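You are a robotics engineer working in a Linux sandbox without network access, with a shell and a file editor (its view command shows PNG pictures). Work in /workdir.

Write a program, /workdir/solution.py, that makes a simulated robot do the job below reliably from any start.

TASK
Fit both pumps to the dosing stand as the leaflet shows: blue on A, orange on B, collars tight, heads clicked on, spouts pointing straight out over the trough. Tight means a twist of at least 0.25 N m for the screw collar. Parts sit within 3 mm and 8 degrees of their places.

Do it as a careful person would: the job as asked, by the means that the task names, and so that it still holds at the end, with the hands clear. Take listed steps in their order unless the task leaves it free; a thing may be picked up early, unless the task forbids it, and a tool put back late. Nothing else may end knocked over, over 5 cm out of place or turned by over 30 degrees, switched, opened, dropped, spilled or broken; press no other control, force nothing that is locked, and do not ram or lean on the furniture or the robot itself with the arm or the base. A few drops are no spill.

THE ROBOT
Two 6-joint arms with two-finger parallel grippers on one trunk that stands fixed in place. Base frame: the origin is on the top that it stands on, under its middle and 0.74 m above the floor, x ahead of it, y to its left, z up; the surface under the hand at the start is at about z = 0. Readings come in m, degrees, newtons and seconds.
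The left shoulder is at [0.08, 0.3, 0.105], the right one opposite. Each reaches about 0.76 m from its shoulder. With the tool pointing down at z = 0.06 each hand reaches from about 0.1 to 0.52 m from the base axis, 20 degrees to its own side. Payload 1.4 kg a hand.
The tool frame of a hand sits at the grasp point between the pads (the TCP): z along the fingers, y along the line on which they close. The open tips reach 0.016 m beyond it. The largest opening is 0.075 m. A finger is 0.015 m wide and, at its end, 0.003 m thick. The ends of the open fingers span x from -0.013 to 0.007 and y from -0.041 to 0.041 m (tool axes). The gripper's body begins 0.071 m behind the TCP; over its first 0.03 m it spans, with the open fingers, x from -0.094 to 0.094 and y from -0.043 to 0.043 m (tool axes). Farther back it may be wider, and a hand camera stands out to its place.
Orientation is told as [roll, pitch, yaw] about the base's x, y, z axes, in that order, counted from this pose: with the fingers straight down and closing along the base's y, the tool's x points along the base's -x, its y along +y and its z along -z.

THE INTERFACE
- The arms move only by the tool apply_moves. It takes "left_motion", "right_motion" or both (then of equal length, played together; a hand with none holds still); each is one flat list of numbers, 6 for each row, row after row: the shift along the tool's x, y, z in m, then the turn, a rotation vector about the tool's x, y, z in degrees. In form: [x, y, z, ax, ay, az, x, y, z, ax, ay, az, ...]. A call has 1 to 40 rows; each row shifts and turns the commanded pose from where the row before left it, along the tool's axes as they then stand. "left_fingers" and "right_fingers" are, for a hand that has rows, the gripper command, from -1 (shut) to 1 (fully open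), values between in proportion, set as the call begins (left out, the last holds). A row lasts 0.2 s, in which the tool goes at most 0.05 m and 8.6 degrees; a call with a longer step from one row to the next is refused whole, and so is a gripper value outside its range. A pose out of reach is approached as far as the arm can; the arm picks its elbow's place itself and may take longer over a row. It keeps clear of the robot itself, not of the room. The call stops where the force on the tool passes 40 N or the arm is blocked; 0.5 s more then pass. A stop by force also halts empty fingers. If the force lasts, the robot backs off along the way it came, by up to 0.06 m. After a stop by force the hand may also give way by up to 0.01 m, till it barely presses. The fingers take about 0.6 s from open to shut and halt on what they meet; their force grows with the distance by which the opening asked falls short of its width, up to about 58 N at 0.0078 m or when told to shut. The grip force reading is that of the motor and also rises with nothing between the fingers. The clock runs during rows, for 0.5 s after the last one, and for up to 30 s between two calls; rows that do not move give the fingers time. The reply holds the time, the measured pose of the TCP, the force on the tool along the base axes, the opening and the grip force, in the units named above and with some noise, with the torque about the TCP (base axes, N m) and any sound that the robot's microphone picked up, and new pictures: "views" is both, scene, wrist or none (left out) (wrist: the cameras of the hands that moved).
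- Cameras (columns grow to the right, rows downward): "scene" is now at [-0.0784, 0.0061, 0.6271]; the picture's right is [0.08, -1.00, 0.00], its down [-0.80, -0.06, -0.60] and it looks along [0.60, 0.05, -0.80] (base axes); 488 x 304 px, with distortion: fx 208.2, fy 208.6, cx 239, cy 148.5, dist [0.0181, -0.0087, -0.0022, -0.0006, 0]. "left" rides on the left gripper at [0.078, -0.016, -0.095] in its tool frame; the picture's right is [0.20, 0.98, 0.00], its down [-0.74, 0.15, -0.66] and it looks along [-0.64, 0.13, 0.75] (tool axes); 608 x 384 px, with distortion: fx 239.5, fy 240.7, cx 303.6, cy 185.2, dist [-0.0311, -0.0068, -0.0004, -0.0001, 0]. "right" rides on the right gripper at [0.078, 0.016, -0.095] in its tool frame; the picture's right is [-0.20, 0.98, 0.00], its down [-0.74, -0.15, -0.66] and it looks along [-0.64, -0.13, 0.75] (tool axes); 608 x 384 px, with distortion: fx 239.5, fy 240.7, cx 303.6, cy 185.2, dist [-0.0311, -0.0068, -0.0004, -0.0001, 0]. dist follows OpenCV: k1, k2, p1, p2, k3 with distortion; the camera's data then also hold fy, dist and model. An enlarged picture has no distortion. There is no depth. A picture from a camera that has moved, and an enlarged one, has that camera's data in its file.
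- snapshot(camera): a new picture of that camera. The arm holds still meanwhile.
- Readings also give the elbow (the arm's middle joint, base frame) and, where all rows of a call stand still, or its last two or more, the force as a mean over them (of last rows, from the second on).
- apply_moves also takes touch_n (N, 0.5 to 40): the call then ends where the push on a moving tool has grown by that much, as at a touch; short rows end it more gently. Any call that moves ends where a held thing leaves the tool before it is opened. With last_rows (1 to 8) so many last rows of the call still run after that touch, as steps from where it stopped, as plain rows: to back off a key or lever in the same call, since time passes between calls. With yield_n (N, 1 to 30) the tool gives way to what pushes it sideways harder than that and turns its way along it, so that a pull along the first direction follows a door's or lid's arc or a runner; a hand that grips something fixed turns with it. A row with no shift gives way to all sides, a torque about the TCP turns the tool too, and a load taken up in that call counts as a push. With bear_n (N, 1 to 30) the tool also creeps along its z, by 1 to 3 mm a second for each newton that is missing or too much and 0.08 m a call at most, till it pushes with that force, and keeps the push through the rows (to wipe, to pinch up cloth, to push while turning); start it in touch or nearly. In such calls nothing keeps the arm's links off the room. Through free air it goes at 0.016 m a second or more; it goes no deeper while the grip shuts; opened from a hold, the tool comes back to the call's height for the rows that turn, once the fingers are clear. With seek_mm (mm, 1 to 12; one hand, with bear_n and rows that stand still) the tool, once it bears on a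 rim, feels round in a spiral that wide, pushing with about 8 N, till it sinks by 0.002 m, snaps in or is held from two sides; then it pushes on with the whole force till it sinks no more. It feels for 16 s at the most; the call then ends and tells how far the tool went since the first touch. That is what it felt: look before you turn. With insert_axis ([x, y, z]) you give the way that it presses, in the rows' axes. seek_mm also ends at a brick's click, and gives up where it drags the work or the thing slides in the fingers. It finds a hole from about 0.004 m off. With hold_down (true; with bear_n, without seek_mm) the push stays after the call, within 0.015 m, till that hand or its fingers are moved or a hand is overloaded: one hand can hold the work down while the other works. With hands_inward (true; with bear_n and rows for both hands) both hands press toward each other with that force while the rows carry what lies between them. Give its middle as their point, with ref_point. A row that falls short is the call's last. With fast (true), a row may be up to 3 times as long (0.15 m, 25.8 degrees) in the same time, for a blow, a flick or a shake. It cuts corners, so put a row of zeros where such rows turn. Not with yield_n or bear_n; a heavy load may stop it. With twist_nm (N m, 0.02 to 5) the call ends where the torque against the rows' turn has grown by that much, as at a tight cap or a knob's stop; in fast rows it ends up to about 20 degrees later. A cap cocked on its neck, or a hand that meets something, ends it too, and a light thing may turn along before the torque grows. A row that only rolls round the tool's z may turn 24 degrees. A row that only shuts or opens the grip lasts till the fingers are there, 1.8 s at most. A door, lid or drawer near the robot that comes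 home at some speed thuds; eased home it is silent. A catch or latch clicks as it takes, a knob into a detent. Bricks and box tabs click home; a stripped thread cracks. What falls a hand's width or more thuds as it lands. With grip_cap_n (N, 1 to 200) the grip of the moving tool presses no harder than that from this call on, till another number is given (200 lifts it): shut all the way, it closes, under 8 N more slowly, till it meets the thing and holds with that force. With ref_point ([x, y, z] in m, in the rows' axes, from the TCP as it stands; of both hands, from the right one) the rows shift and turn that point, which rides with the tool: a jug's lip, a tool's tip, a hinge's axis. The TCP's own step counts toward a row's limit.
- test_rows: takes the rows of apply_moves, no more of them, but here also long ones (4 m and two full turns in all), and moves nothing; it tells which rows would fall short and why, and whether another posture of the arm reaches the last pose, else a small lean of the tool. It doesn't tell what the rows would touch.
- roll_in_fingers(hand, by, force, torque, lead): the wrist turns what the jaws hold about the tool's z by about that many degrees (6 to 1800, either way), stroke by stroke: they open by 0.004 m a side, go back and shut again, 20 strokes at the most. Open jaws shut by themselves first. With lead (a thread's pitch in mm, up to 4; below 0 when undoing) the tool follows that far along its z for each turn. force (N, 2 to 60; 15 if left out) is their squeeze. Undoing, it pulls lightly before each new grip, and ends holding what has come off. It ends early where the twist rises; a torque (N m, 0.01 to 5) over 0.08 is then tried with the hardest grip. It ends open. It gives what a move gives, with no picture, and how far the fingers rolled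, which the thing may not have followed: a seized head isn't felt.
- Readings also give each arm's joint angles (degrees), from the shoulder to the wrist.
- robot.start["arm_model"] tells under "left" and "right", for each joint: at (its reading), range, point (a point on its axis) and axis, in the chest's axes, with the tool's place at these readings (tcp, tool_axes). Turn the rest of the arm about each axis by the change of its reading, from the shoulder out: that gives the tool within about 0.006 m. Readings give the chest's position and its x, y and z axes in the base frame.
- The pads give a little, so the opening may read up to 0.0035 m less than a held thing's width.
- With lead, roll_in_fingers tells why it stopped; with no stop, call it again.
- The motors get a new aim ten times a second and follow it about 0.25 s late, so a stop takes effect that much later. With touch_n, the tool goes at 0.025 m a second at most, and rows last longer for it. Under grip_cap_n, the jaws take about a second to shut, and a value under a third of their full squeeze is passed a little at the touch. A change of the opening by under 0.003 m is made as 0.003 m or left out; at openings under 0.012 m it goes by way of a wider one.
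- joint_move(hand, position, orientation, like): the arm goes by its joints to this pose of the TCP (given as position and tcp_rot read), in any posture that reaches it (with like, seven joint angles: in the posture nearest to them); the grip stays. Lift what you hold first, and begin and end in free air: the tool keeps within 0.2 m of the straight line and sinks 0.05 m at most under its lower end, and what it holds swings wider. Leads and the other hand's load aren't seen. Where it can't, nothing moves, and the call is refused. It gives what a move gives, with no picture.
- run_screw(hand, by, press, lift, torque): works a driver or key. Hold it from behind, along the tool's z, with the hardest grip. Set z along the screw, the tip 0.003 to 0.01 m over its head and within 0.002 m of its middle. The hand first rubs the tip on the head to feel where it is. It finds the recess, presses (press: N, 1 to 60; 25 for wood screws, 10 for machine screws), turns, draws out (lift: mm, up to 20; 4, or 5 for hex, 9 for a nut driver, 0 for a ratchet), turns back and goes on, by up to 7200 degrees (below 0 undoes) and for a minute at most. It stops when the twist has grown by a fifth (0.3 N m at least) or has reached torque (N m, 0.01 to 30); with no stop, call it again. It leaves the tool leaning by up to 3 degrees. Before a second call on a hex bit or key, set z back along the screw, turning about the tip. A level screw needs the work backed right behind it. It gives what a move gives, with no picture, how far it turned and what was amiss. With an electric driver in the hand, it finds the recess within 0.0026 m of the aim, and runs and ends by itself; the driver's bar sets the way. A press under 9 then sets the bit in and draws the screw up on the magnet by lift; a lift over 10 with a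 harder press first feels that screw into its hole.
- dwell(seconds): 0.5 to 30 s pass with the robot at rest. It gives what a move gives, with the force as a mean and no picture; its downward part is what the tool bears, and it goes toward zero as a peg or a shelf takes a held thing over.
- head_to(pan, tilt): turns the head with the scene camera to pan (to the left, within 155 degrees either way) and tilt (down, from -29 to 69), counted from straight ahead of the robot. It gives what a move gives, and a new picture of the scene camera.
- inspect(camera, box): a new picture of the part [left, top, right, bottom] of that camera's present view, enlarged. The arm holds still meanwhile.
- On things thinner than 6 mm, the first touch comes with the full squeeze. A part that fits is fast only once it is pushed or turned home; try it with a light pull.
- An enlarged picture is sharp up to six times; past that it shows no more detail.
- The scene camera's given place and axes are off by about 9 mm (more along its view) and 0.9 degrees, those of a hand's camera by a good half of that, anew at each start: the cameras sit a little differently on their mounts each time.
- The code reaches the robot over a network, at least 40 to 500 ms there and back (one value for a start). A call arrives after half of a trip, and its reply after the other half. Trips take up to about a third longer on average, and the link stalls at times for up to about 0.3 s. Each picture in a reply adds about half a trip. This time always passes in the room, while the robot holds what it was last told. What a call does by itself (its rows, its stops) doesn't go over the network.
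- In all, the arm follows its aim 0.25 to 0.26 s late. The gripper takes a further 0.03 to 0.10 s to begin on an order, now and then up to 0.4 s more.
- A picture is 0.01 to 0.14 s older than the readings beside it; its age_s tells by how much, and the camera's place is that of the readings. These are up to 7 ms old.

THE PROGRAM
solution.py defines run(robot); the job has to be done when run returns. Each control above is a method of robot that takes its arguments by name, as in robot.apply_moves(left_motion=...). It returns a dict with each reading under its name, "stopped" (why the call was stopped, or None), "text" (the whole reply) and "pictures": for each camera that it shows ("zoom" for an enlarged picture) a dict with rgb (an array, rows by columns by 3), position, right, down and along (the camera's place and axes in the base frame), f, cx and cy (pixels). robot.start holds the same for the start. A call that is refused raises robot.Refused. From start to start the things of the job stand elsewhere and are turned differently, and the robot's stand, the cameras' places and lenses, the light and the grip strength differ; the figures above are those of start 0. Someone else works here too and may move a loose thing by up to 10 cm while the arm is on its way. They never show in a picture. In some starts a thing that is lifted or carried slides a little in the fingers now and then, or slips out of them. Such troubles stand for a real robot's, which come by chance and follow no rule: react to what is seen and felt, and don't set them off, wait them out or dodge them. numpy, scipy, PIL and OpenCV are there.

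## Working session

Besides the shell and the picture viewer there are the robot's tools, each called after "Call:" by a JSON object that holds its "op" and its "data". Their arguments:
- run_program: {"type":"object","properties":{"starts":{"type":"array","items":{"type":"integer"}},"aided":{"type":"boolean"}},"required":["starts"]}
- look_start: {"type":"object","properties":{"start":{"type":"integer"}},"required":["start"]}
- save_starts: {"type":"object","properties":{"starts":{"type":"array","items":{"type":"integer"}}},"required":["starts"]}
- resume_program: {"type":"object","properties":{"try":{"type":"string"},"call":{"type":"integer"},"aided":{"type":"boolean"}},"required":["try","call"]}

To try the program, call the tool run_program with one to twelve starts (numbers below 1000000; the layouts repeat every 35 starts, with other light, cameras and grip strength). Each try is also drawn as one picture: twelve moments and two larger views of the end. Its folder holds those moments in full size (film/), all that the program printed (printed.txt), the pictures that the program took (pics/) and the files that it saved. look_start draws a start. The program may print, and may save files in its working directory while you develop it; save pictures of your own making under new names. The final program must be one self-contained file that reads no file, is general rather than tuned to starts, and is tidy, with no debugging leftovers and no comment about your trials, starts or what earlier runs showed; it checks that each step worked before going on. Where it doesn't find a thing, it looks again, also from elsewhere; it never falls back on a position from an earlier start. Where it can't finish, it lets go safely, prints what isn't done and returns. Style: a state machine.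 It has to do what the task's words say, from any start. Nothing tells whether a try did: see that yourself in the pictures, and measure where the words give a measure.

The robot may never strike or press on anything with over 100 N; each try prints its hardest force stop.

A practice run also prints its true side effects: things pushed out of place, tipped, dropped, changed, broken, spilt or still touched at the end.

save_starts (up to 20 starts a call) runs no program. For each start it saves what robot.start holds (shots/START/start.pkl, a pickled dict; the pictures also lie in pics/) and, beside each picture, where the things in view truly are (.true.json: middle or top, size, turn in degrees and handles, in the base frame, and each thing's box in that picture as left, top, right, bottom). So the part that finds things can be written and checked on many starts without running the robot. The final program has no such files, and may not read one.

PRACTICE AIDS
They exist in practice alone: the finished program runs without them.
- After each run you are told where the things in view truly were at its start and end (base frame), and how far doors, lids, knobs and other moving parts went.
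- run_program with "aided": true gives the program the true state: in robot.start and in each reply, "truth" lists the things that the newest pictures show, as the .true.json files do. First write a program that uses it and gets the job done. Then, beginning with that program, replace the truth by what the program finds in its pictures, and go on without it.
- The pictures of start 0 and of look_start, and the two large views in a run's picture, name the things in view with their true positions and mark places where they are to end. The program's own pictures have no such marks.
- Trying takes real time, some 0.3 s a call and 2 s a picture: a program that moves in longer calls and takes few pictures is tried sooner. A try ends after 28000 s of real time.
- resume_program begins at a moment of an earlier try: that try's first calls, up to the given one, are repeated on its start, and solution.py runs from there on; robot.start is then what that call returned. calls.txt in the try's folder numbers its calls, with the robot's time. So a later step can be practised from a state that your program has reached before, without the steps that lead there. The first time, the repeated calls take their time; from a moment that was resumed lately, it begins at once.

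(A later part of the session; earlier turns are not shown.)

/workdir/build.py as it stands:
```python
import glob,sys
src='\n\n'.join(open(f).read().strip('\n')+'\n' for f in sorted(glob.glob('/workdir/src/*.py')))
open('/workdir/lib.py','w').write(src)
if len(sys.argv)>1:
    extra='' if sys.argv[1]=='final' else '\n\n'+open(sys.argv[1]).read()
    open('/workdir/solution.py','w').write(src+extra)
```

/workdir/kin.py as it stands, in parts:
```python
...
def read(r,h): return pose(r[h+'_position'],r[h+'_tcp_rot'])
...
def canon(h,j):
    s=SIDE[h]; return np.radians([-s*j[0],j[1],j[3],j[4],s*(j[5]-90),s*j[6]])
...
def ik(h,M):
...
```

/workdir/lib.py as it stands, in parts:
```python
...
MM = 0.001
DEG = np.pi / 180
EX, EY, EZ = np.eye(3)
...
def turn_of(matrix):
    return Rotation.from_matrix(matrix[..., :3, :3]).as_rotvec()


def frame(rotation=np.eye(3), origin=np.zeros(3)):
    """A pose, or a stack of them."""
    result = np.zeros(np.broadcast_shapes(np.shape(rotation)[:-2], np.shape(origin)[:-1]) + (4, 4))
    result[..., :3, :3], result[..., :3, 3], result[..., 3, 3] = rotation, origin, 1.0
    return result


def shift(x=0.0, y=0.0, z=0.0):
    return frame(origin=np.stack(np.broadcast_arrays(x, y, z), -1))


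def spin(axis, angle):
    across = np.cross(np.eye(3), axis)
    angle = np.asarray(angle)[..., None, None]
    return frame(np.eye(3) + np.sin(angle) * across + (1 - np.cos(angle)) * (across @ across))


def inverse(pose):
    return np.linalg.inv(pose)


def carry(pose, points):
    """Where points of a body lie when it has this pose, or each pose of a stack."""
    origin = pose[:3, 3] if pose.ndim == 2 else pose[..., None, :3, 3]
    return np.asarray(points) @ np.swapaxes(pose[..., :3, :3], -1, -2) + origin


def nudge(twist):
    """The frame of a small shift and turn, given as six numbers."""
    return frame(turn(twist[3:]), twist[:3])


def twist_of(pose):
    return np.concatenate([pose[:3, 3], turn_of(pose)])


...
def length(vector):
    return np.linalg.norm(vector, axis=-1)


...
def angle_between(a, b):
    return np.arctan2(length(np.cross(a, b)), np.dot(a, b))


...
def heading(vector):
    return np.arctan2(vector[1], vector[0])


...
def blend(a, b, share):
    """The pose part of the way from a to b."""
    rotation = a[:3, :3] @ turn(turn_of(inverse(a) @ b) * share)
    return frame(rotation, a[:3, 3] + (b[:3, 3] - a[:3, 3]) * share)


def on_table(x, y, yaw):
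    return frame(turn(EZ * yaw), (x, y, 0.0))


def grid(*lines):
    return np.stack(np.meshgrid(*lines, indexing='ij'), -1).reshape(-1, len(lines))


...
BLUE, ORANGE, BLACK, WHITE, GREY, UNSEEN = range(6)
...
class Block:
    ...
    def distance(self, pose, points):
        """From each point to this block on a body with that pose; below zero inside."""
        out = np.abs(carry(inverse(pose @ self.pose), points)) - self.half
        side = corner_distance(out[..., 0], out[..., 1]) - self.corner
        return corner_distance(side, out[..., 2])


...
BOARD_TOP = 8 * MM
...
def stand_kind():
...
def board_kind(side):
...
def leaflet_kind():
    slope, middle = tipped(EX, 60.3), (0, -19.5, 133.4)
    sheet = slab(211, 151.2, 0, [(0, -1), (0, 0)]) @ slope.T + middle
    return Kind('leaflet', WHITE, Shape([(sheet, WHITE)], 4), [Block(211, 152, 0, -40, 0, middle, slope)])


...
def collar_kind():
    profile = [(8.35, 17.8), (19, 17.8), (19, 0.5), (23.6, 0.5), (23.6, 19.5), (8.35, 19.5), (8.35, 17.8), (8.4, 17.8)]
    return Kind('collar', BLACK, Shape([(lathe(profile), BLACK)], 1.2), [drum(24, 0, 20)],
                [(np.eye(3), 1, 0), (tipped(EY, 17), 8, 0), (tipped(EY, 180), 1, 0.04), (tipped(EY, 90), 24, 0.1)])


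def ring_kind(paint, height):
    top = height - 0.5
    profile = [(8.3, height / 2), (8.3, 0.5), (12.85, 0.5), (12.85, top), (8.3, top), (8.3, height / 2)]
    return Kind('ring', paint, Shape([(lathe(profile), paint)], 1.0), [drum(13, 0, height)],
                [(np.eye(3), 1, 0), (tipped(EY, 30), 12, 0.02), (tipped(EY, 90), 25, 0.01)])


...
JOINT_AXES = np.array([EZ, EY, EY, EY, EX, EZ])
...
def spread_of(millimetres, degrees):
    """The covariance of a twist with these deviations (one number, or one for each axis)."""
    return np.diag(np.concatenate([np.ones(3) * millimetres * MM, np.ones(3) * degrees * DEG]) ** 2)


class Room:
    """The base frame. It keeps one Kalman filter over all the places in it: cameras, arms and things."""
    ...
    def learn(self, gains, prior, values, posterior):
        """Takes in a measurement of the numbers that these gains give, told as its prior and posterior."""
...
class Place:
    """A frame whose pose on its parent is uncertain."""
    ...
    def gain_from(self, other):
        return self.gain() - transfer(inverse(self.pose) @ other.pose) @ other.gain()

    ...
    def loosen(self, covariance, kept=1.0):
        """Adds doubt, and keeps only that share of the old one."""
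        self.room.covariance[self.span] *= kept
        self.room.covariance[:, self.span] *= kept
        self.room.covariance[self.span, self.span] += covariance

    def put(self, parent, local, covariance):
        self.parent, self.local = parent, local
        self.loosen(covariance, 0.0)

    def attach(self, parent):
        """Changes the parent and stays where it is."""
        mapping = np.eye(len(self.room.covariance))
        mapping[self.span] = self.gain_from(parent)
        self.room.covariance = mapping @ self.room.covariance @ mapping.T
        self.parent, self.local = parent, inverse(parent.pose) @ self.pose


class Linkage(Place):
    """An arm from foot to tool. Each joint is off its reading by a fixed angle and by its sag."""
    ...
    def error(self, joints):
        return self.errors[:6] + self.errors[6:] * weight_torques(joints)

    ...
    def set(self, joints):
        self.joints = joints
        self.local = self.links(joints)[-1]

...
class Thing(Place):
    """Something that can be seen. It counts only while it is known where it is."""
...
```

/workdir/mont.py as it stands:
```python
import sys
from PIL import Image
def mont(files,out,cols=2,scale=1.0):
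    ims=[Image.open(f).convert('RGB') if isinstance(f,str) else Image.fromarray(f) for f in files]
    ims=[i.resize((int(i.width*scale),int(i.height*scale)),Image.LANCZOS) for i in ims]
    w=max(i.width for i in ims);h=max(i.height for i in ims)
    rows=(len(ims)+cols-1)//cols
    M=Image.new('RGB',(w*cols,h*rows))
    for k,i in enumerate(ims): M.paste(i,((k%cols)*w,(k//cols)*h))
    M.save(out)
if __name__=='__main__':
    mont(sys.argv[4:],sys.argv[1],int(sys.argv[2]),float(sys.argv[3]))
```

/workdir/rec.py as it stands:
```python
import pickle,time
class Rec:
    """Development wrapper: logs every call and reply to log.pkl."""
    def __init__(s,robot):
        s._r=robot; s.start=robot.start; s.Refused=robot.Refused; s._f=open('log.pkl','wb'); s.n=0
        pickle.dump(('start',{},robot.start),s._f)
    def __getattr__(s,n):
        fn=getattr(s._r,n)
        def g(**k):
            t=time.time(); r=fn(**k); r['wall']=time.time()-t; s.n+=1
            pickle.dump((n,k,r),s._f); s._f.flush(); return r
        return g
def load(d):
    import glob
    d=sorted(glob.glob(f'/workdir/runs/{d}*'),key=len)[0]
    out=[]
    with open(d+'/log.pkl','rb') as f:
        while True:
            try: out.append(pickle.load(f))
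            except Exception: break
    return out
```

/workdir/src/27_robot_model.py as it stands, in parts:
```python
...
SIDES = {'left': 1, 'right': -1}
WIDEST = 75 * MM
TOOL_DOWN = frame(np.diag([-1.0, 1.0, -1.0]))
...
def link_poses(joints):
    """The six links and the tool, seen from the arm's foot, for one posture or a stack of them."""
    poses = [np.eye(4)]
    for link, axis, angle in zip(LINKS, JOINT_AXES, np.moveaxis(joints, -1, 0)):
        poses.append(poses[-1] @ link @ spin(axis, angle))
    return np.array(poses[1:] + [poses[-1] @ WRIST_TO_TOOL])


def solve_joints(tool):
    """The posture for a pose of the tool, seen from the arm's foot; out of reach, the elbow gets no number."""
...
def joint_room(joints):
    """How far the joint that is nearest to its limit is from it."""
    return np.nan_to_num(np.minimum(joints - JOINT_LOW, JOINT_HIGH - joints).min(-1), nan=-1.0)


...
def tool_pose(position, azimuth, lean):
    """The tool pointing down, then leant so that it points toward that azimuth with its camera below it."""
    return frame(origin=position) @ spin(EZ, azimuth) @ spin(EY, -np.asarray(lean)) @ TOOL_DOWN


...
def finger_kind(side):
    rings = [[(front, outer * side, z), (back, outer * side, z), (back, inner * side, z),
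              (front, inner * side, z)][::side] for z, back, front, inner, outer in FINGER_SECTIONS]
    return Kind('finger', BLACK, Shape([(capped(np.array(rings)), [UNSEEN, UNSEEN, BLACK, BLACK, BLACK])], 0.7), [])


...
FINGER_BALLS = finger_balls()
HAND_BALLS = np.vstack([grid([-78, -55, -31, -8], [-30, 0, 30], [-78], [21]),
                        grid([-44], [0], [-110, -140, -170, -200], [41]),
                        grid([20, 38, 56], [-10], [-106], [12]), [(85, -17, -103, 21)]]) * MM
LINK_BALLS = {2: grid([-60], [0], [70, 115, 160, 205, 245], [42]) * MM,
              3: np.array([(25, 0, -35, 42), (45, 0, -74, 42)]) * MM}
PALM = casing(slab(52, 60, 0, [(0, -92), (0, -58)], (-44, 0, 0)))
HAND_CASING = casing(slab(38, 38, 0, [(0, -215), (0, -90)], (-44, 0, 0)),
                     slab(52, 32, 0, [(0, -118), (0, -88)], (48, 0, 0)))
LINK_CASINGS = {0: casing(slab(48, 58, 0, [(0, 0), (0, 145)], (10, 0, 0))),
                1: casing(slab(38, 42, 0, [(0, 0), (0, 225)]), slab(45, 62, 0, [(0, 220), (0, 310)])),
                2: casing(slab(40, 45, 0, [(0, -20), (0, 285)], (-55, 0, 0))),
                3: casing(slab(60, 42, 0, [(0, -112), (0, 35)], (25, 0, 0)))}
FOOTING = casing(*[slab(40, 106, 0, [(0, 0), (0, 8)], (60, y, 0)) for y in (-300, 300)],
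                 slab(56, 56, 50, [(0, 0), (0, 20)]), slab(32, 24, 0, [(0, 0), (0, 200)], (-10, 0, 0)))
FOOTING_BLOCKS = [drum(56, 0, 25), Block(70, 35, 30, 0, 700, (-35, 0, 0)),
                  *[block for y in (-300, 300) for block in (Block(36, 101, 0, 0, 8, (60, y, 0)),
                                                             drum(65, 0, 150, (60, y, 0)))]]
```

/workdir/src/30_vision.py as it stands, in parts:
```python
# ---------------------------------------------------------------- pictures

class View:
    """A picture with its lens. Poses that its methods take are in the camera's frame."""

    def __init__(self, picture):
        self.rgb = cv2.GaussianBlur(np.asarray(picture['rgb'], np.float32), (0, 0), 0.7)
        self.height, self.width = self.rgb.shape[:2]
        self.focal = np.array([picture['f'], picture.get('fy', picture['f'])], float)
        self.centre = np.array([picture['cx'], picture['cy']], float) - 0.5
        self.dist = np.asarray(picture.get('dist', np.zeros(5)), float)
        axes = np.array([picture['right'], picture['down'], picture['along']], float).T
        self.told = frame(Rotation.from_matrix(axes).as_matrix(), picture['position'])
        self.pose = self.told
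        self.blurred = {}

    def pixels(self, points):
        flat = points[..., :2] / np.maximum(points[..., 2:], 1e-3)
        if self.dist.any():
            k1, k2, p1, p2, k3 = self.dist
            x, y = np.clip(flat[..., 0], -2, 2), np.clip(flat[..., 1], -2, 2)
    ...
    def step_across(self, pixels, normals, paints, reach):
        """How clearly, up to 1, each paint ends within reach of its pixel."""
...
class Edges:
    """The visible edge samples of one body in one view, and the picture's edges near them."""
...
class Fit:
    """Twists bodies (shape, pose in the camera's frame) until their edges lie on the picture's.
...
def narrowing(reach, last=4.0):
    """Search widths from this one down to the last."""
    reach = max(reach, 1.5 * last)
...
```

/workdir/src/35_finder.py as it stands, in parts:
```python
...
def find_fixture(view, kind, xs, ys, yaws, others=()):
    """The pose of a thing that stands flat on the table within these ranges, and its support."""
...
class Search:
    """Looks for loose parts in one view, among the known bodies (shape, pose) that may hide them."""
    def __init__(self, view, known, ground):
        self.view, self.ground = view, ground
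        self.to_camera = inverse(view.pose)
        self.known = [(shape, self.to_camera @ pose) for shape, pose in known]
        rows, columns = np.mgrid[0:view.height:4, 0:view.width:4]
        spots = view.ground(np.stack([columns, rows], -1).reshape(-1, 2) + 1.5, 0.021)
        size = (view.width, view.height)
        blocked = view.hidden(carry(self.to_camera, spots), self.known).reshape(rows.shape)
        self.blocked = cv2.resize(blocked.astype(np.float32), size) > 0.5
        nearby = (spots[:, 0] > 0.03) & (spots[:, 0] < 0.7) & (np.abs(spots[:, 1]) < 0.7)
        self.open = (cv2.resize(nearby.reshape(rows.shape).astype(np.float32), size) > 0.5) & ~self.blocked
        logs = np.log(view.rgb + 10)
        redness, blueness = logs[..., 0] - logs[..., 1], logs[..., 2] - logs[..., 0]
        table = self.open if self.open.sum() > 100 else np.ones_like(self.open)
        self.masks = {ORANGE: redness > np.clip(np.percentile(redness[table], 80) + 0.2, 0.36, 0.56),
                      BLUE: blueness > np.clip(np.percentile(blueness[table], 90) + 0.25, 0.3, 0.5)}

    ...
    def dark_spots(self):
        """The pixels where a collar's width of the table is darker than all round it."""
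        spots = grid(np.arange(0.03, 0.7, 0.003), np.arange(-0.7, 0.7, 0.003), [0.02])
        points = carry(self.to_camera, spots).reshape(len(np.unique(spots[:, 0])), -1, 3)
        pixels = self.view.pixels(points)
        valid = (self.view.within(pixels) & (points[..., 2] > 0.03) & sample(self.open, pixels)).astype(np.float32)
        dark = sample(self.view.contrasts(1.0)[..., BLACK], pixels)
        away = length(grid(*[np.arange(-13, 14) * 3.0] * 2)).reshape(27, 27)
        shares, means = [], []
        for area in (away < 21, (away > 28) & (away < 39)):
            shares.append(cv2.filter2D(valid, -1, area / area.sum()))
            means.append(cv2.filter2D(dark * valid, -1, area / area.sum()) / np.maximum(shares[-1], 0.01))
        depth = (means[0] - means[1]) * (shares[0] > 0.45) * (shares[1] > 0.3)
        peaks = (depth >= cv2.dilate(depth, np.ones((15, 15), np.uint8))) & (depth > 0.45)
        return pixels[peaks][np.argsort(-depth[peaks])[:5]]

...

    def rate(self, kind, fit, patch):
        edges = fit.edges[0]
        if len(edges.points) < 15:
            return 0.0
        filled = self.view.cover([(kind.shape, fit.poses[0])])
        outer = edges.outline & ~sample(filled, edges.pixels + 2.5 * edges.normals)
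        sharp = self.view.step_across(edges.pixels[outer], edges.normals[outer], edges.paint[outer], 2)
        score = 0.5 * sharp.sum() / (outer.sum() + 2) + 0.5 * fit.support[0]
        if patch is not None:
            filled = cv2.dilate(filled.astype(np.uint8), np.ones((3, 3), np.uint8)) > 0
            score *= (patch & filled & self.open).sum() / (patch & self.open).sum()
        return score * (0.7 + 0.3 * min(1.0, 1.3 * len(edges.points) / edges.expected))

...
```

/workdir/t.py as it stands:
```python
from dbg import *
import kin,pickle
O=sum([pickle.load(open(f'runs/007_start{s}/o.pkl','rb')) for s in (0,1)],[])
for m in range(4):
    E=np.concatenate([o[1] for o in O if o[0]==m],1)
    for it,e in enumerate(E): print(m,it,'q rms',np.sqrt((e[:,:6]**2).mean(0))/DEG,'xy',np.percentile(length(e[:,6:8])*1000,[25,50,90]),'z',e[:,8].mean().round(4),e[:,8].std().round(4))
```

```bash
cd /workdir && python3 t.py
```

```text
0 0 q rms [0.19 0.38 0.37 0.29 0.31 0.29] xy [0.75 1.08 2.62] z 0.0002 0.0023
0 1 q rms [0.14 0.15 0.2  0.16 0.21 0.14] xy [0.39 0.52 1.21] z -0.0002 0.0013
0 2 q rms [0.1  0.15 0.19 0.15 0.21 0.1 ] xy [0.39 0.53 1.22] z 0.0001 0.0013
0 3 q rms [0.11 0.14 0.19 0.15 0.19 0.14] xy [0.33 0.62 1.07] z -0.0001 0.0011
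0 4 q rms [0.11 0.13 0.18 0.16 0.17 0.14] xy [0.33 0.44 0.91] z 0.0001 0.0008
1 0 q rms [0.12 0.21 0.2  0.14 0.16 0.12] xy [0.46 0.65 1.01] z 0.0006 0.0006
1 1 q rms [0.13 0.1  0.15 0.12 0.18 0.1 ] xy [0.36 0.52 0.99] z 0.0 0.0005
1 2 q rms [0.13 0.14 0.21 0.14 0.17 0.16] xy [0.38 0.66 1.23] z -0.0 0.0007
2 0 q rms [0.11 0.22 0.2  0.14 0.17 0.2 ] xy [0.54 0.92 1.32] z 0.0004 0.0006
2 1 q rms [0.15 0.11 0.17 0.15 0.2  0.19] xy [0.53 0.62 1.15] z 0.0002 0.0007
2 2 q rms [0.12 0.09 0.12 0.17 0.21 0.16] xy [0.53 0.66 1.22] z 0.0001 0.0005
3 0 q rms [0.11 0.21 0.25 0.19 0.15 0.21] xy [0.43 0.59 1.26] z 0.0004 0.0006
3 1 q rms [0.12 0.15 0.2  0.17 0.16 0.18] xy [0.27 0.65 1.47] z 0.0001 0.0005
3 2 q rms [0.06 0.11 0.13 0.15 0.14 0.14] xy [0.32 0.54 0.97] z 0.0002 0.0005
```

```bash
cd /workdir
cat > src/45_arm.py <<'E'
# ---------------------------------------------------------------- cameras and arms

class Setback(Exception):
    """A step did not go as it should."""


class Camera(Place):
    def __init__(self, robot, name, lens, parent, local, covariance):
        super().__init__(parent, local, covariance)
        self.robot, self.name, self.lens = robot, name, lens

    def take(self, points=None):
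        """A new view: the whole one, or enlarged to what holds these points of the room."""
        if points is None:
            return View(self.robot.snapshot(camera=self.name)['pictures'][self.name], self)
        size = np.array([self.lens.width, self.lens.height])
        pixels = np.clip(self.lens.pixels(carry(inverse(self.pose), points)), 0, size)
        half = size / 2 * np.clip((np.ptp(pixels, axis=0) / size).max() * 1.2 + 0.03, 1 / 6, 0.95)
        middle = np.clip((pixels.min(0) + pixels.max(0)) / 2, half, size - half)
        box = np.clip([middle - half, middle + half], 0, size).ravel().tolist()
        return View(self.robot.inspect(camera=self.name, box=box)['pictures']['zoom'], self)


class Arm:
    """Moves one arm. Its poses are true ones, as far as the cameras have shown them; postures are as read."""

    WANDER = spread_of(0.8, 0.2)
    JITTER = spread_of(0.12, 0.08)
    FRICTION = np.array([0.14, 0.36, 0.42, 0.38, 0.3, 0.3]) * DEG

    def __init__(self, robot, room, name):
        self.robot, self.name, self.side = robot, name, SIDES[name]
        self.mounting = shift(0.06, 0.3 * self.side)
        self.foot = Place(room, self.mounting, spread_of(2.5, 0.6))
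        self.linkage = Linkage(self.foot)
        self.flange = Place(self.linkage, np.eye(4), spread_of(3, 1.7))
        self.tool = Place(self.flange, np.eye(4), self.WANDER)
        self.fingers = [Thing(self.tool, finger_kind(side), 'finger') for side in (1, -1)]
        self.load = None
        self.take_in(robot.start)
        self.aim = self.reading
        lens = View(robot.start['pictures'][name])
        lens.camera = self.camera = Camera(robot, name, lens, self.tool, inverse(self.reading) @ lens.told,
                                           spread_of(np.array([3, 3, 6]), 0.45))

    @property
    def joints(self):
        return self.linkage.joints

    def take_in(self, reply):
        tilt = Rotation.from_euler('xyz', reply[self.name + '_tcp_rot'], degrees=True).as_matrix()
        self.reading = frame(tilt, reply[self.name + '_position']) @ TOOL_DOWN
        joints = solve_joints(inverse(self.mounting) @ self.reading)
        joints = np.where(np.isnan(joints), self.joints, joints)
        kept = np.exp(-length(joints - self.joints))
        self.tool.local = nudge(twist_of(self.tool.local) * kept)
        self.tool.loosen(self.WANDER * (1 - kept ** 2) + self.JITTER, kept)
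        self.linkage.set(joints)
        self.opening = reply[self.name + '_width']
        self.force = np.array(reply[self.name + '_ft_force'])
        self.moment = np.array(reply[self.name + '_moment'])
        for side, finger in zip((1, -1), self.fingers):
            finger.local = shift(y=side * self.opening / 2)

    def postures(self, poses):
        """The postures that bring the tool truly to these poses."""
        joints = solve_joints(inverse(self.foot.pose) @ poses @ inverse(self.flange.local @ self.tool.local))
        return joints - self.linkage.error(joints - self.linkage.errors[:6])

    def links(self, postures):
        links = self.foot.pose @ self.linkage.links(postures)
        links[-1] = links[-1] @ self.flange.local @ self.tool.local
        return links

    def casings(self, camera):
        """What of this arm, fingers aside, may hide things from that camera."""
        links = self.links(self.joints)
        bodies = [(PALM, links[-1])] + [(shape, links[k]) for k, shape in LINK_CASINGS.items()]
        return bodies[:3] if camera is self.camera else bodies + [(HAND_CASING, links[-1])]

    def balls(self, postures, opening):
        """Centres (for each posture) and radii of balls that fill the hand and the forearm."""
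        links = self.links(postures)
        sets = [(links[-1], jaw_balls(opening)), (links[-1], HAND_BALLS * (1, self.side, 1, 1))]
        sets += [(links[k], balls) for k, balls in LINK_BALLS.items()]
        return (np.concatenate([carry(link, balls[:, :3]) for link, balls in sets], -2),
                np.concatenate([balls[:, 3] for _, balls in sets]))

    def send(self, aims, opening=None, **options):
        """One call, with a row for each of these commanded poses."""
        rows = []
        for before, after in zip([self.aim, *aims], aims):
            rows += (twist_of(inverse(before) @ after) / (1, 1, 1, DEG, DEG, DEG)).round(7).tolist()
        options[self.name + '_motion'] = rows
        if opening is not None:
            options[self.name + '_fingers'] = float(np.clip(2 * opening / WIDEST - 1, -1, 1))
        try:
            reply = self.robot.apply_moves(**options)
        except self.robot.Refused as refusal:
            raise Setback(f'a move was refused: {refusal}') from refusal
        self.take_in(reply)
        self.aim = self.reading if reply['stopped'] or {'bear_n', 'yield_n'} & set(options) else aims[-1]
        return reply

    def aims_for(self, postures):
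        """Commanded poses that lead these postures by what friction holds the joints back."""
        ways = [np.zeros(6)]
        for step in np.diff([self.joints, *postures], axis=0):
            ways.append(np.clip(ways[-1] + step / (0.15 * DEG), -1, 1))
        return list(self.mounting @ link_poses(postures + self.FRICTION * ways[1:])[-1])

    def drive(self, postures, **options):
        """Goes through the postures, one a row. Tells why it was stopped, if it was."""
        postures = np.asarray(postures)
        if joint_room(postures).min() < min(joint_room(self.joints), 0) - DEG:
            raise Setback('a pose is out of reach')
        aims = self.aims_for(postures)
        for first in range(0, len(aims), 40):
            stopped = self.send(aims[first:first + 40], **options)['stopped']
            if stopped:
                return stopped
        miss = twist_of(inverse(self.mounting @ link_poses(postures[-1])[-1]) @ self.reading)
        self.aim = self.aim @ nudge(miss * (0.9, 0.9, 0.9, 0.5, 0.5, 0.5))
        return None

    def line_to(self, pose, stride, swing=4 * DEG):
        start = self.tool.pose
        way = twist_of(inverse(start) @ pose)
        count = 1 + int(max(length(way[:3]) / stride, length(way[3:]) / swing))
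        return self.postures(np.array([blend(start, pose, (k + 1) / count) for k in range(count)]))

    def glide(self, pose, stride=12 * MM, **options):
        """Takes the tool straight to that pose. Tells why it was stopped, if it was."""
        return self.drive(self.line_to(pose, stride), **options)

    def settle(self, pose, tolerance=0.8 * MM, point=np.zeros(3)):
        """Glides there, and again, until that point of the tool is close enough; height counts less."""
        for _ in range(6):
            miss = (carry(pose, point) - carry(self.tool.pose, point)) * (1, 1, 0.6)
            if length(miss) < tolerance and length(turn_of(inverse(pose) @ self.tool.pose)) < 0.8 * DEG:
                return
            stopped = self.glide(pose)
            if stopped:
                raise Setback(f'the {self.name} hand was stopped: {stopped}')

    def set_jaws(self, opening, force=200):
        return self.send([self.aim] * 2, opening, grip_cap_n=force)
E
cat >> src/27_robot_model.py <<'E'


def jaw_balls(opening):
    finger = FINGER_BALLS + (0, opening / 2, 0, 0)
    return np.vstack([finger, finger * (1, -1, 1, 1)])
E
python3 - <<'E'
s=open('/workdir/src/30_vision.py').read()
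s=s.replace("def __init__(self, picture):\n","def __init__(self, picture, camera=None):\n        self.camera = camera\n")
s=s.replace('''        self.pose = self.told
        self.blurred = {}
''','''        self.blurred = {}

    @property
    def pose(self):
        return self.camera.pose
''')
s+='''

def best_fit(view, bodies, others, prior):
    """A fit whose search is as wide as the prior is vague; a wide one is tried from several starts."""
    edges = [Edges(view, *body, bodies[:k] + bodies[k + 1:] + others, 100) for k, body in enumerate(bodies)]
    slopes = block_diag(*[e.slopes(pose) for e, (_, pose) in zip(edges, bodies)])
    reach = min(2.5 * np.percentile(np.sqrt(((slopes @ prior) * slopes).sum(1)), 90), 60) if len(slopes) else 0
    fits = [Fit(view, bodies, others, prior, narrowing(reach))]
    if reach > 14:
        starts = np.random.default_rng(0).normal(size=(600, len(prior))) @ np.linalg.cholesky(prior).T
        scores = np.zeros(len(starts))
        for e, (_, pose), twists in zip(edges, bodies, starts.reshape(len(starts), -1, 1, 6).swapaxes(0, 1)):
            points = e.points[e.outline]
            pixels = view.pixels(carry(pose, points + twists[..., :3] + np.cross(twists[..., 3:], points)))
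            scores += view.step_across(pixels, e.normals[e.outline], e.paint[e.outline], round(reach / 6)).sum(1)
        fits += [Fit(view, bodies, others, prior, narrowing(reach / 2), starts[k])
                 for k in np.argsort(-scores)[:1 if fits[0].support.min() > 0.85 else 4]]
    return max(fits, key=lambda fit: np.concatenate([[0], *fit.odds]).mean() - 0.004 * fit.strain)
'''
open('/workdir/src/30_vision.py','w').write(s)

s=open('/workdir/src/35_finder.py').read()
s=s.replace('''        if patch is not None:
            filled =''','''        if patch is None:
            score *= self.blackness(filled)
        else:
            filled =''')
s=s.replace('''    def rate(self, kind, fit, patch):''','''    def blackness(self, filled):
        """The share of these pixels that is far darker than the table about them."""
        about = cv2.dilate(filled.astype(np.uint8), np.ones((int(np.sqrt(filled.sum())) | 1,) * 2, np.uint8)) > 0
        inside, about = filled & self.open, about & ~filled & self.open
        if not inside.any() or not about.any():
            return 0.0
        light = self.view.rgb.max(2)
        return (light[inside] < 0.58 * np.percentile(light[about], 65)).mean()

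    def rate(self, kind, fit, patch):''')
s=s.replace("nearby = (spots[:, 0] > 0.03) & (spots[:, 0] < 0.7) & (np.abs(spots[:, 1]) < 0.7)","nearby = (spots[:, 0] > 0.0) & (spots[:, 0] < 0.7) & (np.abs(spots[:, 1]) < 0.66)")
s=s.replace("grid(np.arange(0.03, 0.7, 0.003), np.arange(-0.7, 0.7, 0.003), [0.02])","grid(np.arange(0.0, 0.7, 0.003), np.arange(-0.66, 0.66, 0.003), [0.02])")
open('/workdir/src/35_finder.py','w').write(s)
E
cat > src/50_scene.py <<'E'
# ---------------------------------------------------------------- the table and what is on it

PAINT_NAMES = {BLUE: 'blue', ORANGE: 'orange'}
RING_HEIGHTS = {BLUE: 12, ORANGE: 27}


class Scene:
    """Keeps track of all things, from whatever picture is handed in."""

    TILES = [grid([0.13, 0.52], [y - 0.2, y + 0.2], [0.0]) for y in (0.0, 0.32, -0.32)]
    STANDING = spread_of(np.array([8, 8, 0.15]), np.array([0.05, 0.05, 3]))

    def __init__(self, robot):
        self.room = Room()
        self.arms = [Arm(robot, self.room, name) for name in SIDES]
        lens = View(robot.head_to(pan=0, tilt=57)['pictures']['scene'])
        self.camera = Camera(robot, 'scene', lens, self.room, lens.told, spread_of(np.array([6, 6, 10]), 0.9))
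        self.stand = Thing(self.room, stand_kind(), 'stand')
        self.boards = [Thing(self.room, board_kind(side), name + ' board') for name, side in SIDES.items()]
        self.leaflet = Thing(self.room, leaflet_kind(), 'leaflet')
        self.ranges = {self.stand: ((0.12, 0.5), (-0.3, 0.31), (0, 360)),
                       self.boards[0]: ((0.15, 0.55), (-0.05, 0.51), (-138, -41)),
                       self.boards[1]: ((0.15, 0.55), (-0.5, 0.06), (-138, -41)),
                       self.leaflet: ((0.4, 0.75), (-0.35, 0.36), (-126, -50))}
        self.fixtures = list(self.ranges)
        self.barrels = self.pair(barrel_kind)
        self.rings = self.pair(lambda paint: ring_kind(paint, RING_HEIGHTS[paint]))
        self.heads = self.pair(head_kind)
        collar = collar_kind()
        self.collars = [Thing(self.room, collar, 'collar') for _ in PAINT_NAMES]
        self.parts = [*self.barrels.values(), *self.collars, *self.rings.values(), *self.heads.values()]
        for arm in self.arms:
            self.refine(arm.camera.lens, arm.fingers)

    def pair(self, kind_of):
        kinds = {paint: kind_of(paint) for paint in PAINT_NAMES}
        return {paint: Thing(self.room, kind, f'{PAINT_NAMES[paint]} {kind.name}') for paint, kind in kinds.items()}

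    def things(self, but=()):
        return [thing for thing in self.fixtures + self.parts if thing.known and thing not in but]

    def bodies(self, camera, but=()):
        """All that may hide something from that camera, as shapes with their poses in the room."""
        things = self.things(but) + [finger for arm in self.arms for finger in arm.fingers if finger not in but]
        return ([thing.body for thing in things] + [(FOOTING, np.eye(4))]
                + [body for arm in self.arms for body in arm.casings(camera)])

    def ground(self, points):
        """The height of the table or the board under each point."""
        height = np.zeros(points.shape[:-1])
        for board in self.boards:
            if board.known:
                height[(np.abs(carry(inverse(board.pose), points)[..., :2]) < (0.095, 0.1)).all(-1)] = BOARD_TOP
        return height

    def clearance(self, centres, radii, but=()):
        """How far each ball is from the nearest thing, up to 40 mm."""
        flat, radii = centres.reshape(-1, 3), np.broadcast_to(radii, centres.shape[:-1]).ravel()
        gaps = np.minimum(flat[:, 2] - radii, 40 * MM)
        squares = (flat ** 2).sum(1)
        for pose, blocks in [(np.eye(4), FOOTING_BLOCKS)] + [(t.pose, t.kind.blocks) for t in self.things(but)]:
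            for block in blocks:
                middle = carry(pose, block.pose[:3, 3])
                near = np.flatnonzero(squares - 2 * (flat @ middle) + middle @ middle
                                      < (block.radius + radii + gaps) ** 2)
                if len(near):
                    gaps[near] = np.minimum(gaps[near], block.distance(pose, flat[near]) - radii[near])
        return gaps.reshape(centres.shape[:-1])

    def showing(self, view, thing):
        """How many edge samples of a thing should show in a view, and which share of all that is."""
        to_camera = inverse(view.pose)
        others = [(shape, to_camera @ pose) for shape, pose in self.bodies(view.camera, [thing])]
        edges = Edges(view, thing.kind.shape, to_camera @ thing.pose, others)
        return len(edges.points), len(edges.points) / edges.expected

    def refine(self, view, things):
        """Learns from where these things show. Tells, for each that is in view, whether it was found."""
        to_camera = inverse(view.pose)
        shares = {thing: self.showing(view, thing) for thing in things}
        tracked = [thing for thing in things if shares[thing][0] >= 25]
        verdicts = {}
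        while tracked:
            bodies = [(thing.kind.shape, to_camera @ thing.pose) for thing in tracked]
            others = [(shape, to_camera @ pose) for shape, pose in self.bodies(view.camera, tracked)]
            gains = np.vstack([thing.gain_from(view.camera) for thing in tracked])
            prior = gains @ self.room.covariance @ gains.T + block_diag(*[self.blur(*body) for body in bodies])
            fit = best_fit(view, bodies, others, prior)
            if fit.support.min() >= 0.6:
                self.room.learn(gains, prior, fit.twists, fit.covariance)
                break
            worst = tracked.pop(fit.support.argmin())
            if shares[worst][1] > 0.3:
                verdicts[worst] = False
        return {**verdicts, **dict.fromkeys(tracked, True)}

    @staticmethod
    def blur(shape, pose):
        """The doubt that a good fit leaves, most of it in the distance."""
        sight = inverse(pose)[:3, 3] - shape.middle
        deep = np.concatenate([sight * (0.002 + 0.12 * MM / min(shape.radius, 0.05)), np.zeros(3)])
        return spread_of(0.1 + 0.3 * length(sight), 0.012 / shape.radius) + np.outer(deep, deep)

    def look(self, camera, things=None, points=None):
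        return self.refine(camera.take(points), self.things() if things is None else things)

    def look_at(self, camera, *things):
        """Looks closely at these things, and learns from all else that shows with them."""
        return self.look(camera, points=np.vstack([thing.corners for thing in things]))

    def find_fixtures(self):
        view = self.camera.take()
        verdicts = self.refine(view, [thing for thing in self.fixtures if thing.known])
        missing = [thing for thing in self.fixtures if not verdicts.get(thing, thing.known)]
        for thing in missing:
            thing.known = False
        for thing in missing:
            pose, support = find_fixture(view, thing.kind, *self.ranges[thing], self.bodies(self.camera, self.parts))
            thing.put(self.room, on_table(*pose[:2, 3], heading(pose[:, 0])), self.STANDING)
            thing.known = support > 0.6
        self.refine(view, [thing for thing in missing if thing.known])

    def loose_parts(self):
        return [part for part in self.parts if part.known and part.parent is self.room]

    def missing_parts(self):
        return [part for part in self.parts if not part.known]

    def survey(self):
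        """Looks over the whole table with the head's camera."""
        self.find_fixtures()
        views = [self.camera.take(tile) for tile in self.TILES]
        verdicts = [self.refine(view, self.things()) for view in views]
        for part in self.loose_parts():
            votes = [verdict[part] for verdict in verdicts if part in verdict]
            part.known = any(votes) or not votes
        self.find_parts(views)

    def sightings(self, view, paint, near=None):
        """For each patch of that paint, how each missing kind would explain it."""
        search = Search(view, self.bodies(view.camera), self.ground)
        kinds = dict.fromkeys(part.kind for part in self.missing_parts() if part.kind.paint == paint)
        patches = search.patches(paint) if kinds else []
        if near is not None:
            patches = [patch for patch in patches if length(view.ground(patch[0], near[2]) - near) < 0.045]
        found = [(kind, search.sighting(kind, *patch)) for patch in patches for kind in kinds]
        return [(sighting.score, kind, sighting, view) for kind, sighting in found if sighting]

    def find_parts(self, views):
        """Seeks the missing parts in these views, and confirms each find in an enlarged picture."""
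        for paint in (BLUE, ORANGE, BLACK):
            leads = [lead for view in views for lead in self.sightings(view, paint)]
            tried = []
            for score, kind, sighting, view in sorted(leads, key=lambda lead: -lead[0]):
                spot = carry(sighting.pose, kind.anchor)
                if score < 0.4 or all(part.kind is not kind for part in self.missing_parts()):
                    continue
                if any(length(spot - old) < 0.025 for old in tried):
                    continue
                tried.append(spot)
                close = view.camera.take(np.vstack([carry(sighting.pose, kind.shape.corners),
                                                    spot + grid([-0.04, 0.04], [-0.04, 0.04], [0])]))
                self.refine(close, self.things())
                score, kind, sighting, _ = max(self.sightings(close, paint, spot), key=lambda lead: lead[0],
                                               default=(0, None, None, None))
                if score > 0.66:
                    part = next(part for part in self.missing_parts() if part.kind is kind)
                    part.put(close.camera, inverse(close.pose) @ sighting.pose, sighting.covariance + spread_of(0.5, 1))
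                    part.attach(self.room)
                    part.known = True
E
cat > x1.py <<'E'
import sys; sys.path.insert(0,'/workdir')
from rec import Rec
import time,pickle
np.set_printoptions(precision=1,suppress=True,linewidth=170)
def run(robot):
    robot=Rec(robot); t0=time.process_time()
    sc=Scene(robot)
    def path(arm,*poses):
        Q=[arm.joints]+[arm.postures(p) for p in poses]; out=[]
        for a,b in zip(Q,Q[1:]):
            n=1+int(np.abs(b-a).sum()/(7*DEG)); out+=[a+(b-a)*(k+1)/n for k in range(n)]
        print(arm.drive(out),(arm.tool.pose[:3,3]-poses[-1][:3,3])*1000,end=' ')
    park=lambda a:tool_pose((0.14,0.56*a.side,0.2),72*DEG*a.side,20*DEG)
    for a in sc.arms: path(a,tool_pose((0.37,0.3*a.side,0.2),0,20*DEG),park(a))
    sc.survey(); print('\ncpu',time.process_time()-t0)
    T={}
    for r in (robot.start,robot.snapshot(camera='scene')):
        for t in r['truth']: T[t['name'],tuple(t['centre'])]=t
    def report():
      for p in sc.things():
        c=carry(p.pose,p.kind.shape.middle); t=min([t for t in T.values() if p.kind.name in t['name']],key=lambda t:length(c-t['centre']))
        print('  %-14s'%p.name,(c-t['centre'])*1000,'%.0f/%d'%(angle_between(p.pose[:3,2],EZ)/DEG,t['tilt']))
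      print('missing',[p.name for p in sc.missing_parts()])
    report()
    for a in sc.arms:
        s=a.side
        for P in (tool_pose((0.26,0.36*s,0.2),-35*DEG*s,15*DEG),tool_pose((0.38,0.3*s,0.19),-80*DEG*s,15*DEG)@spin(EX,0.3*s),tool_pose((0.24,0.15*s,0.18),-10*DEG*s,10*DEG)):
            print(joint_room(a.postures(P))/DEG)
            if joint_room(a.postures(P))<0: continue
            path(a,P); before=a.tool.pose; v=sc.look(a.camera); print({k.name:x for k,x in v.items() if not x},len(v),twist_of(inverse(before)@a.tool.pose)/([MM]*3+[DEG]*3))
        path(a,park(a))
    report(); print('cpu',time.process_time()-t0)
    pickle.dump([(t.known,t.pose) for t in sc.fixtures+sc.parts],open('poses.pkl','wb'))
E
python3 build.py x1.py
```

```text
(no output)
```

Call:
{"op": "run_program", "data": {"starts": [0], "aided": true}}

```text
start 0: the program ran to its end; ended at 68 s after 26 calls; force stops 0; side effects: none; picture: runs/008_start0/film.png
truly, at the start (base frame, m): dosing stand middle [0.237, -0.02, 0.057], turned 2.0 degrees; blue pump barrel middle [0.485, 0.128, 0.014], turned -41.0 degrees; blue stroke ring middle [0.278, -0.339, 0.014], turned 139.0 degrees; orange pump barrel middle [0.409, -0.241, 0.022], turned 143.0 degrees; orange stroke ring middle [0.355, 0.351, 0.013], turned 5.0 degrees; screw collar middle [0.336, 0.135, 0.018], turned -13.0 degrees; blue pump head middle [0.223, 0.206, 0.017], turned -137.0 degrees; screw collar middle [0.26, -0.163, 0.016], turned 165.0 degrees; orange pump head middle [0.373, -0.311, 0.022], turned -89.0 degrees; second pump parts board middle [0.34, -0.265, 0.055], turned -90.0 degrees; first pump parts board middle [0.34, 0.225, 0.055], turned -90.0 degrees; pump leaflet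 middle [0.6, -0.085, 0.133], turned -86.0 degrees
truly, at the end (base frame, m): dosing stand middle [0.237, -0.02, 0.057], turned 2.0 degrees; blue pump barrel middle [0.485, 0.128, 0.014], turned -41.0 degrees; blue stroke ring middle [0.278, -0.339, 0.014], turned 139.0 degrees; orange pump barrel middle [0.409, -0.241, 0.022], turned 143.0 degrees; orange stroke ring middle [0.355, 0.351, 0.013], turned 5.0 degrees; screw collar middle [0.336, 0.135, 0.018], turned -13.0 degrees; blue pump head middle [0.223, 0.206, 0.017], turned -137.0 degrees; screw collar middle [0.26, -0.163, 0.016], turned 165.0 degrees; orange pump head middle [0.373, -0.311, 0.022], turned -89.0 degrees; second pump parts board middle [0.34, -0.265, 0.055], turned -90.0 degrees; first pump parts board middle [0.34, 0.225, 0.055], turned -90.0 degrees
None [ 0.5 -1.3 -1. ] None [ 1.1  1.7 -0.8] 
cpu 15.681780550000001
  stand          [-3.  -6.2 -0. ] 0/0
  left board     [-0.9 -7.3  0. ] 0/0
  right board    [-6.3 -7.5 -0. ] 0/0
  leaflet        [-22.5 -12.7   0.2] 0/0
  blue barrel    [-0.6 -8.5 -1.2] 85/83
  orange barrel  [-8.6 -6.7  3.7] 86/83
  collar         [-5.  -6.4  0.3] 17/16
  collar         [-2.  -7.3  0. ] 1/0
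  blue ring      [-7.2 -6.6  0.5] 1/0
  orange ring    [ 2.  -7.7  0.4] 87/90
  blue head      [-0.7 -5.3 -1.1] 14/16
  orange head    [-7.7 -7.3  0.6] 1/0
missing []
1.8736906661324932
None [-0.3  1.7 -0.6] {} 12 [-4.2 -6.3  2.1  1.9 -0.   0.3]
-24.254459932098168
7.839924309804372
None [ 2.3 -0.7  1. ] {} 10 [ 0.3  4.1 -0.  -1.7  0.6  0.3]
None [-0.9  2.5 -1. ] 1.8736906661324932
None [-1.3 -0.6  0.4] {} 10 [11.2 -0.5 -4.1  0.1  0.   1.6]
-24.328715605390055
7.945785158639238
None [ 2.3 -1.2  0.6] {} 10 [ 2.3  5.3  1.4 -0.1  0.7 -0.2]
None [-1.  -0.1  0.9]   stand          [-2.5 -4.9 -0. ] 0/0
  left board     [-2.3 -5.  -0.1] 0/0
  right board    [-3.7 -5.4 -0.1] 0/0
  leaflet        [-22.1  -8.6   0.3] 0/0
  blue barrel    [-2.3 -5.5  0.3] 84/83
  orange barrel  [-3.2 -5.6  0. ] 84/83
  collar         [-3.2 -5.1 -0.3] 17/16
  collar         [-2.6 -5.1 -0.5] 1/0
  blue ring      [-3.8 -5.6 -0.4] 1/0
  orange ring    [-0.9 -4.8 -0.8] 89/90
  blue head      [-3.1 -4.7  0.5] 15/16
  orange head    [-3.7 -5.7 -1. ] 1/0
missing []
cpu 18.962748415
```

```bash
cd /workdir && cat > t.py <<'E'
from dbg import *
import kin,pickle
def jac(q):
    Ls=link_poses(q); p=Ls[-1][:3,3]
    return np.array([[*np.cross(L[:3,:3]@a,p-L[:3,3]),*(L[:3,:3]@a)] for L,a in zip(Ls,JOINT_AXES)]).T
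for s in range(3):
  O=pickle.load(open(f'runs/006_start{s}/o.pkl','rb'))
  for h in SIDES:
    qa=np.array([kin.ik(h,o[0][h]) for o in O]); q=np.array([kin.canon(h,o[2][h+'_joint angles']) for o in O]); q2=np.array([kin.ik(h,kin.read(o[2],h)) for o in O])
    tau=np.array([jac(qq).T@[*o[2][h+'_ft_force'],*o[2][h+'_moment']] for qq,o in zip(q,O)])
    print(s,h,'K',np.array([np.polyfit(-(qa-q2)[:,j],tau[:,j],1)[0] for j in range(6)]),'corr',np.array([np.corrcoef((qa-q2)[:,j],tau[:,j])[0,1] for j in range(6)]),'tau sd',tau.std(0),'dq',(q-q2).std(0)/DEG)
print(O[5][1]['text'])
E
python3 t.py
```

```text
0 left K [ 23.72 -44.7  126.04 -62.01   2.52   5.48] corr [-0.33  0.6  -0.82  0.49 -0.1  -0.47] tau sd [0.19 0.37 0.96 0.59 0.12 0.05] dq [0.05 0.05 0.06 0.05 0.06 0.05]
0 right K [ 35.51 -46.18 105.76 -41.93 -13.2    5.33] corr [-0.53  0.69 -0.74  0.45  0.43 -0.37] tau sd [0.25 0.35 0.92 0.57 0.14 0.06] dq [0.04 0.05 0.05 0.05 0.05 0.04]
1 left K [ 12.5  -51.13  98.76 -55.46   0.11   4.57] corr [-0.19  0.79 -0.81  0.55 -0.01 -0.39] tau sd [0.22 0.39 1.05 0.64 0.13 0.06] dq [0.05 0.06 0.06 0.05 0.06 0.06]
1 right K [ 29.64 -56.82 107.07 -43.04  -6.37   6.21] corr [-0.47  0.74 -0.87  0.56  0.25 -0.59] tau sd [0.21 0.39 0.96 0.56 0.12 0.06] dq [0.05 0.05 0.04 0.05 0.05 0.05]
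2 left K [ 16.05 -49.77 119.19 -47.89  -2.22   5.07] corr [-0.21  0.67 -0.79  0.43  0.09 -0.43] tau sd [0.2  0.42 1.07 0.66 0.11 0.06] dq [0.04 0.04 0.06 0.04 0.05 0.04]
2 right K [ 36.65 -45.99 108.34 -27.12 -14.41   7.35] corr [-0.55  0.6  -0.78  0.34  0.45 -0.57] tau sd [0.27 0.37 0.94 0.58 0.14 0.07] dq [0.04 0.04 0.06 0.05 0.06 0.04]
time_s: 9.5
left_position: [0.3042, 0.1493, 0.1957]
left_tcp_rot: [6.6, -25.7, -25.1]
left_ft_force: [-1.7, 2.1, -3.0]
left_moment: [0.0, -0.02, -0.02]
left_width: 0.075
left_grasp_force: 0.1
left_joint angles: [36.7, -7.7, 0.0, 96.6, 67.1, 101.5, 10.7]
left_elbow: [0.048, 0.3091, 0.3669]
right_position: [0.2961, -0.1301, 0.195]
right_tcp_rot: [6.4, -25.7, 20.9]
right_ft_force: [-1.9, -2.1, -3.7]
right_moment: [0.02, -0.05, 0.01]
right_width: 0.075
right_grasp_force: 0.1
right_joint angles: [33.5, -9.1, 0.0, 98.3, 64.4, 89.2, 11.4]
right_elbow: [0.0419, -0.3119, 0.366]
left joints allow a turn about the tool's z of: [140.0, -110.0]
right joints allow a turn about the tool's z of: [110.0, -140.0]
chest position: [-0.0001, -0.0001, 0.1049]
chest axes: [[1.0, 0.0, 0.0], [0.0, 1.0, 0.0], [0.0, 0.0, 1.0]]
head pan, tilt: [-1.4, 54.1]
```

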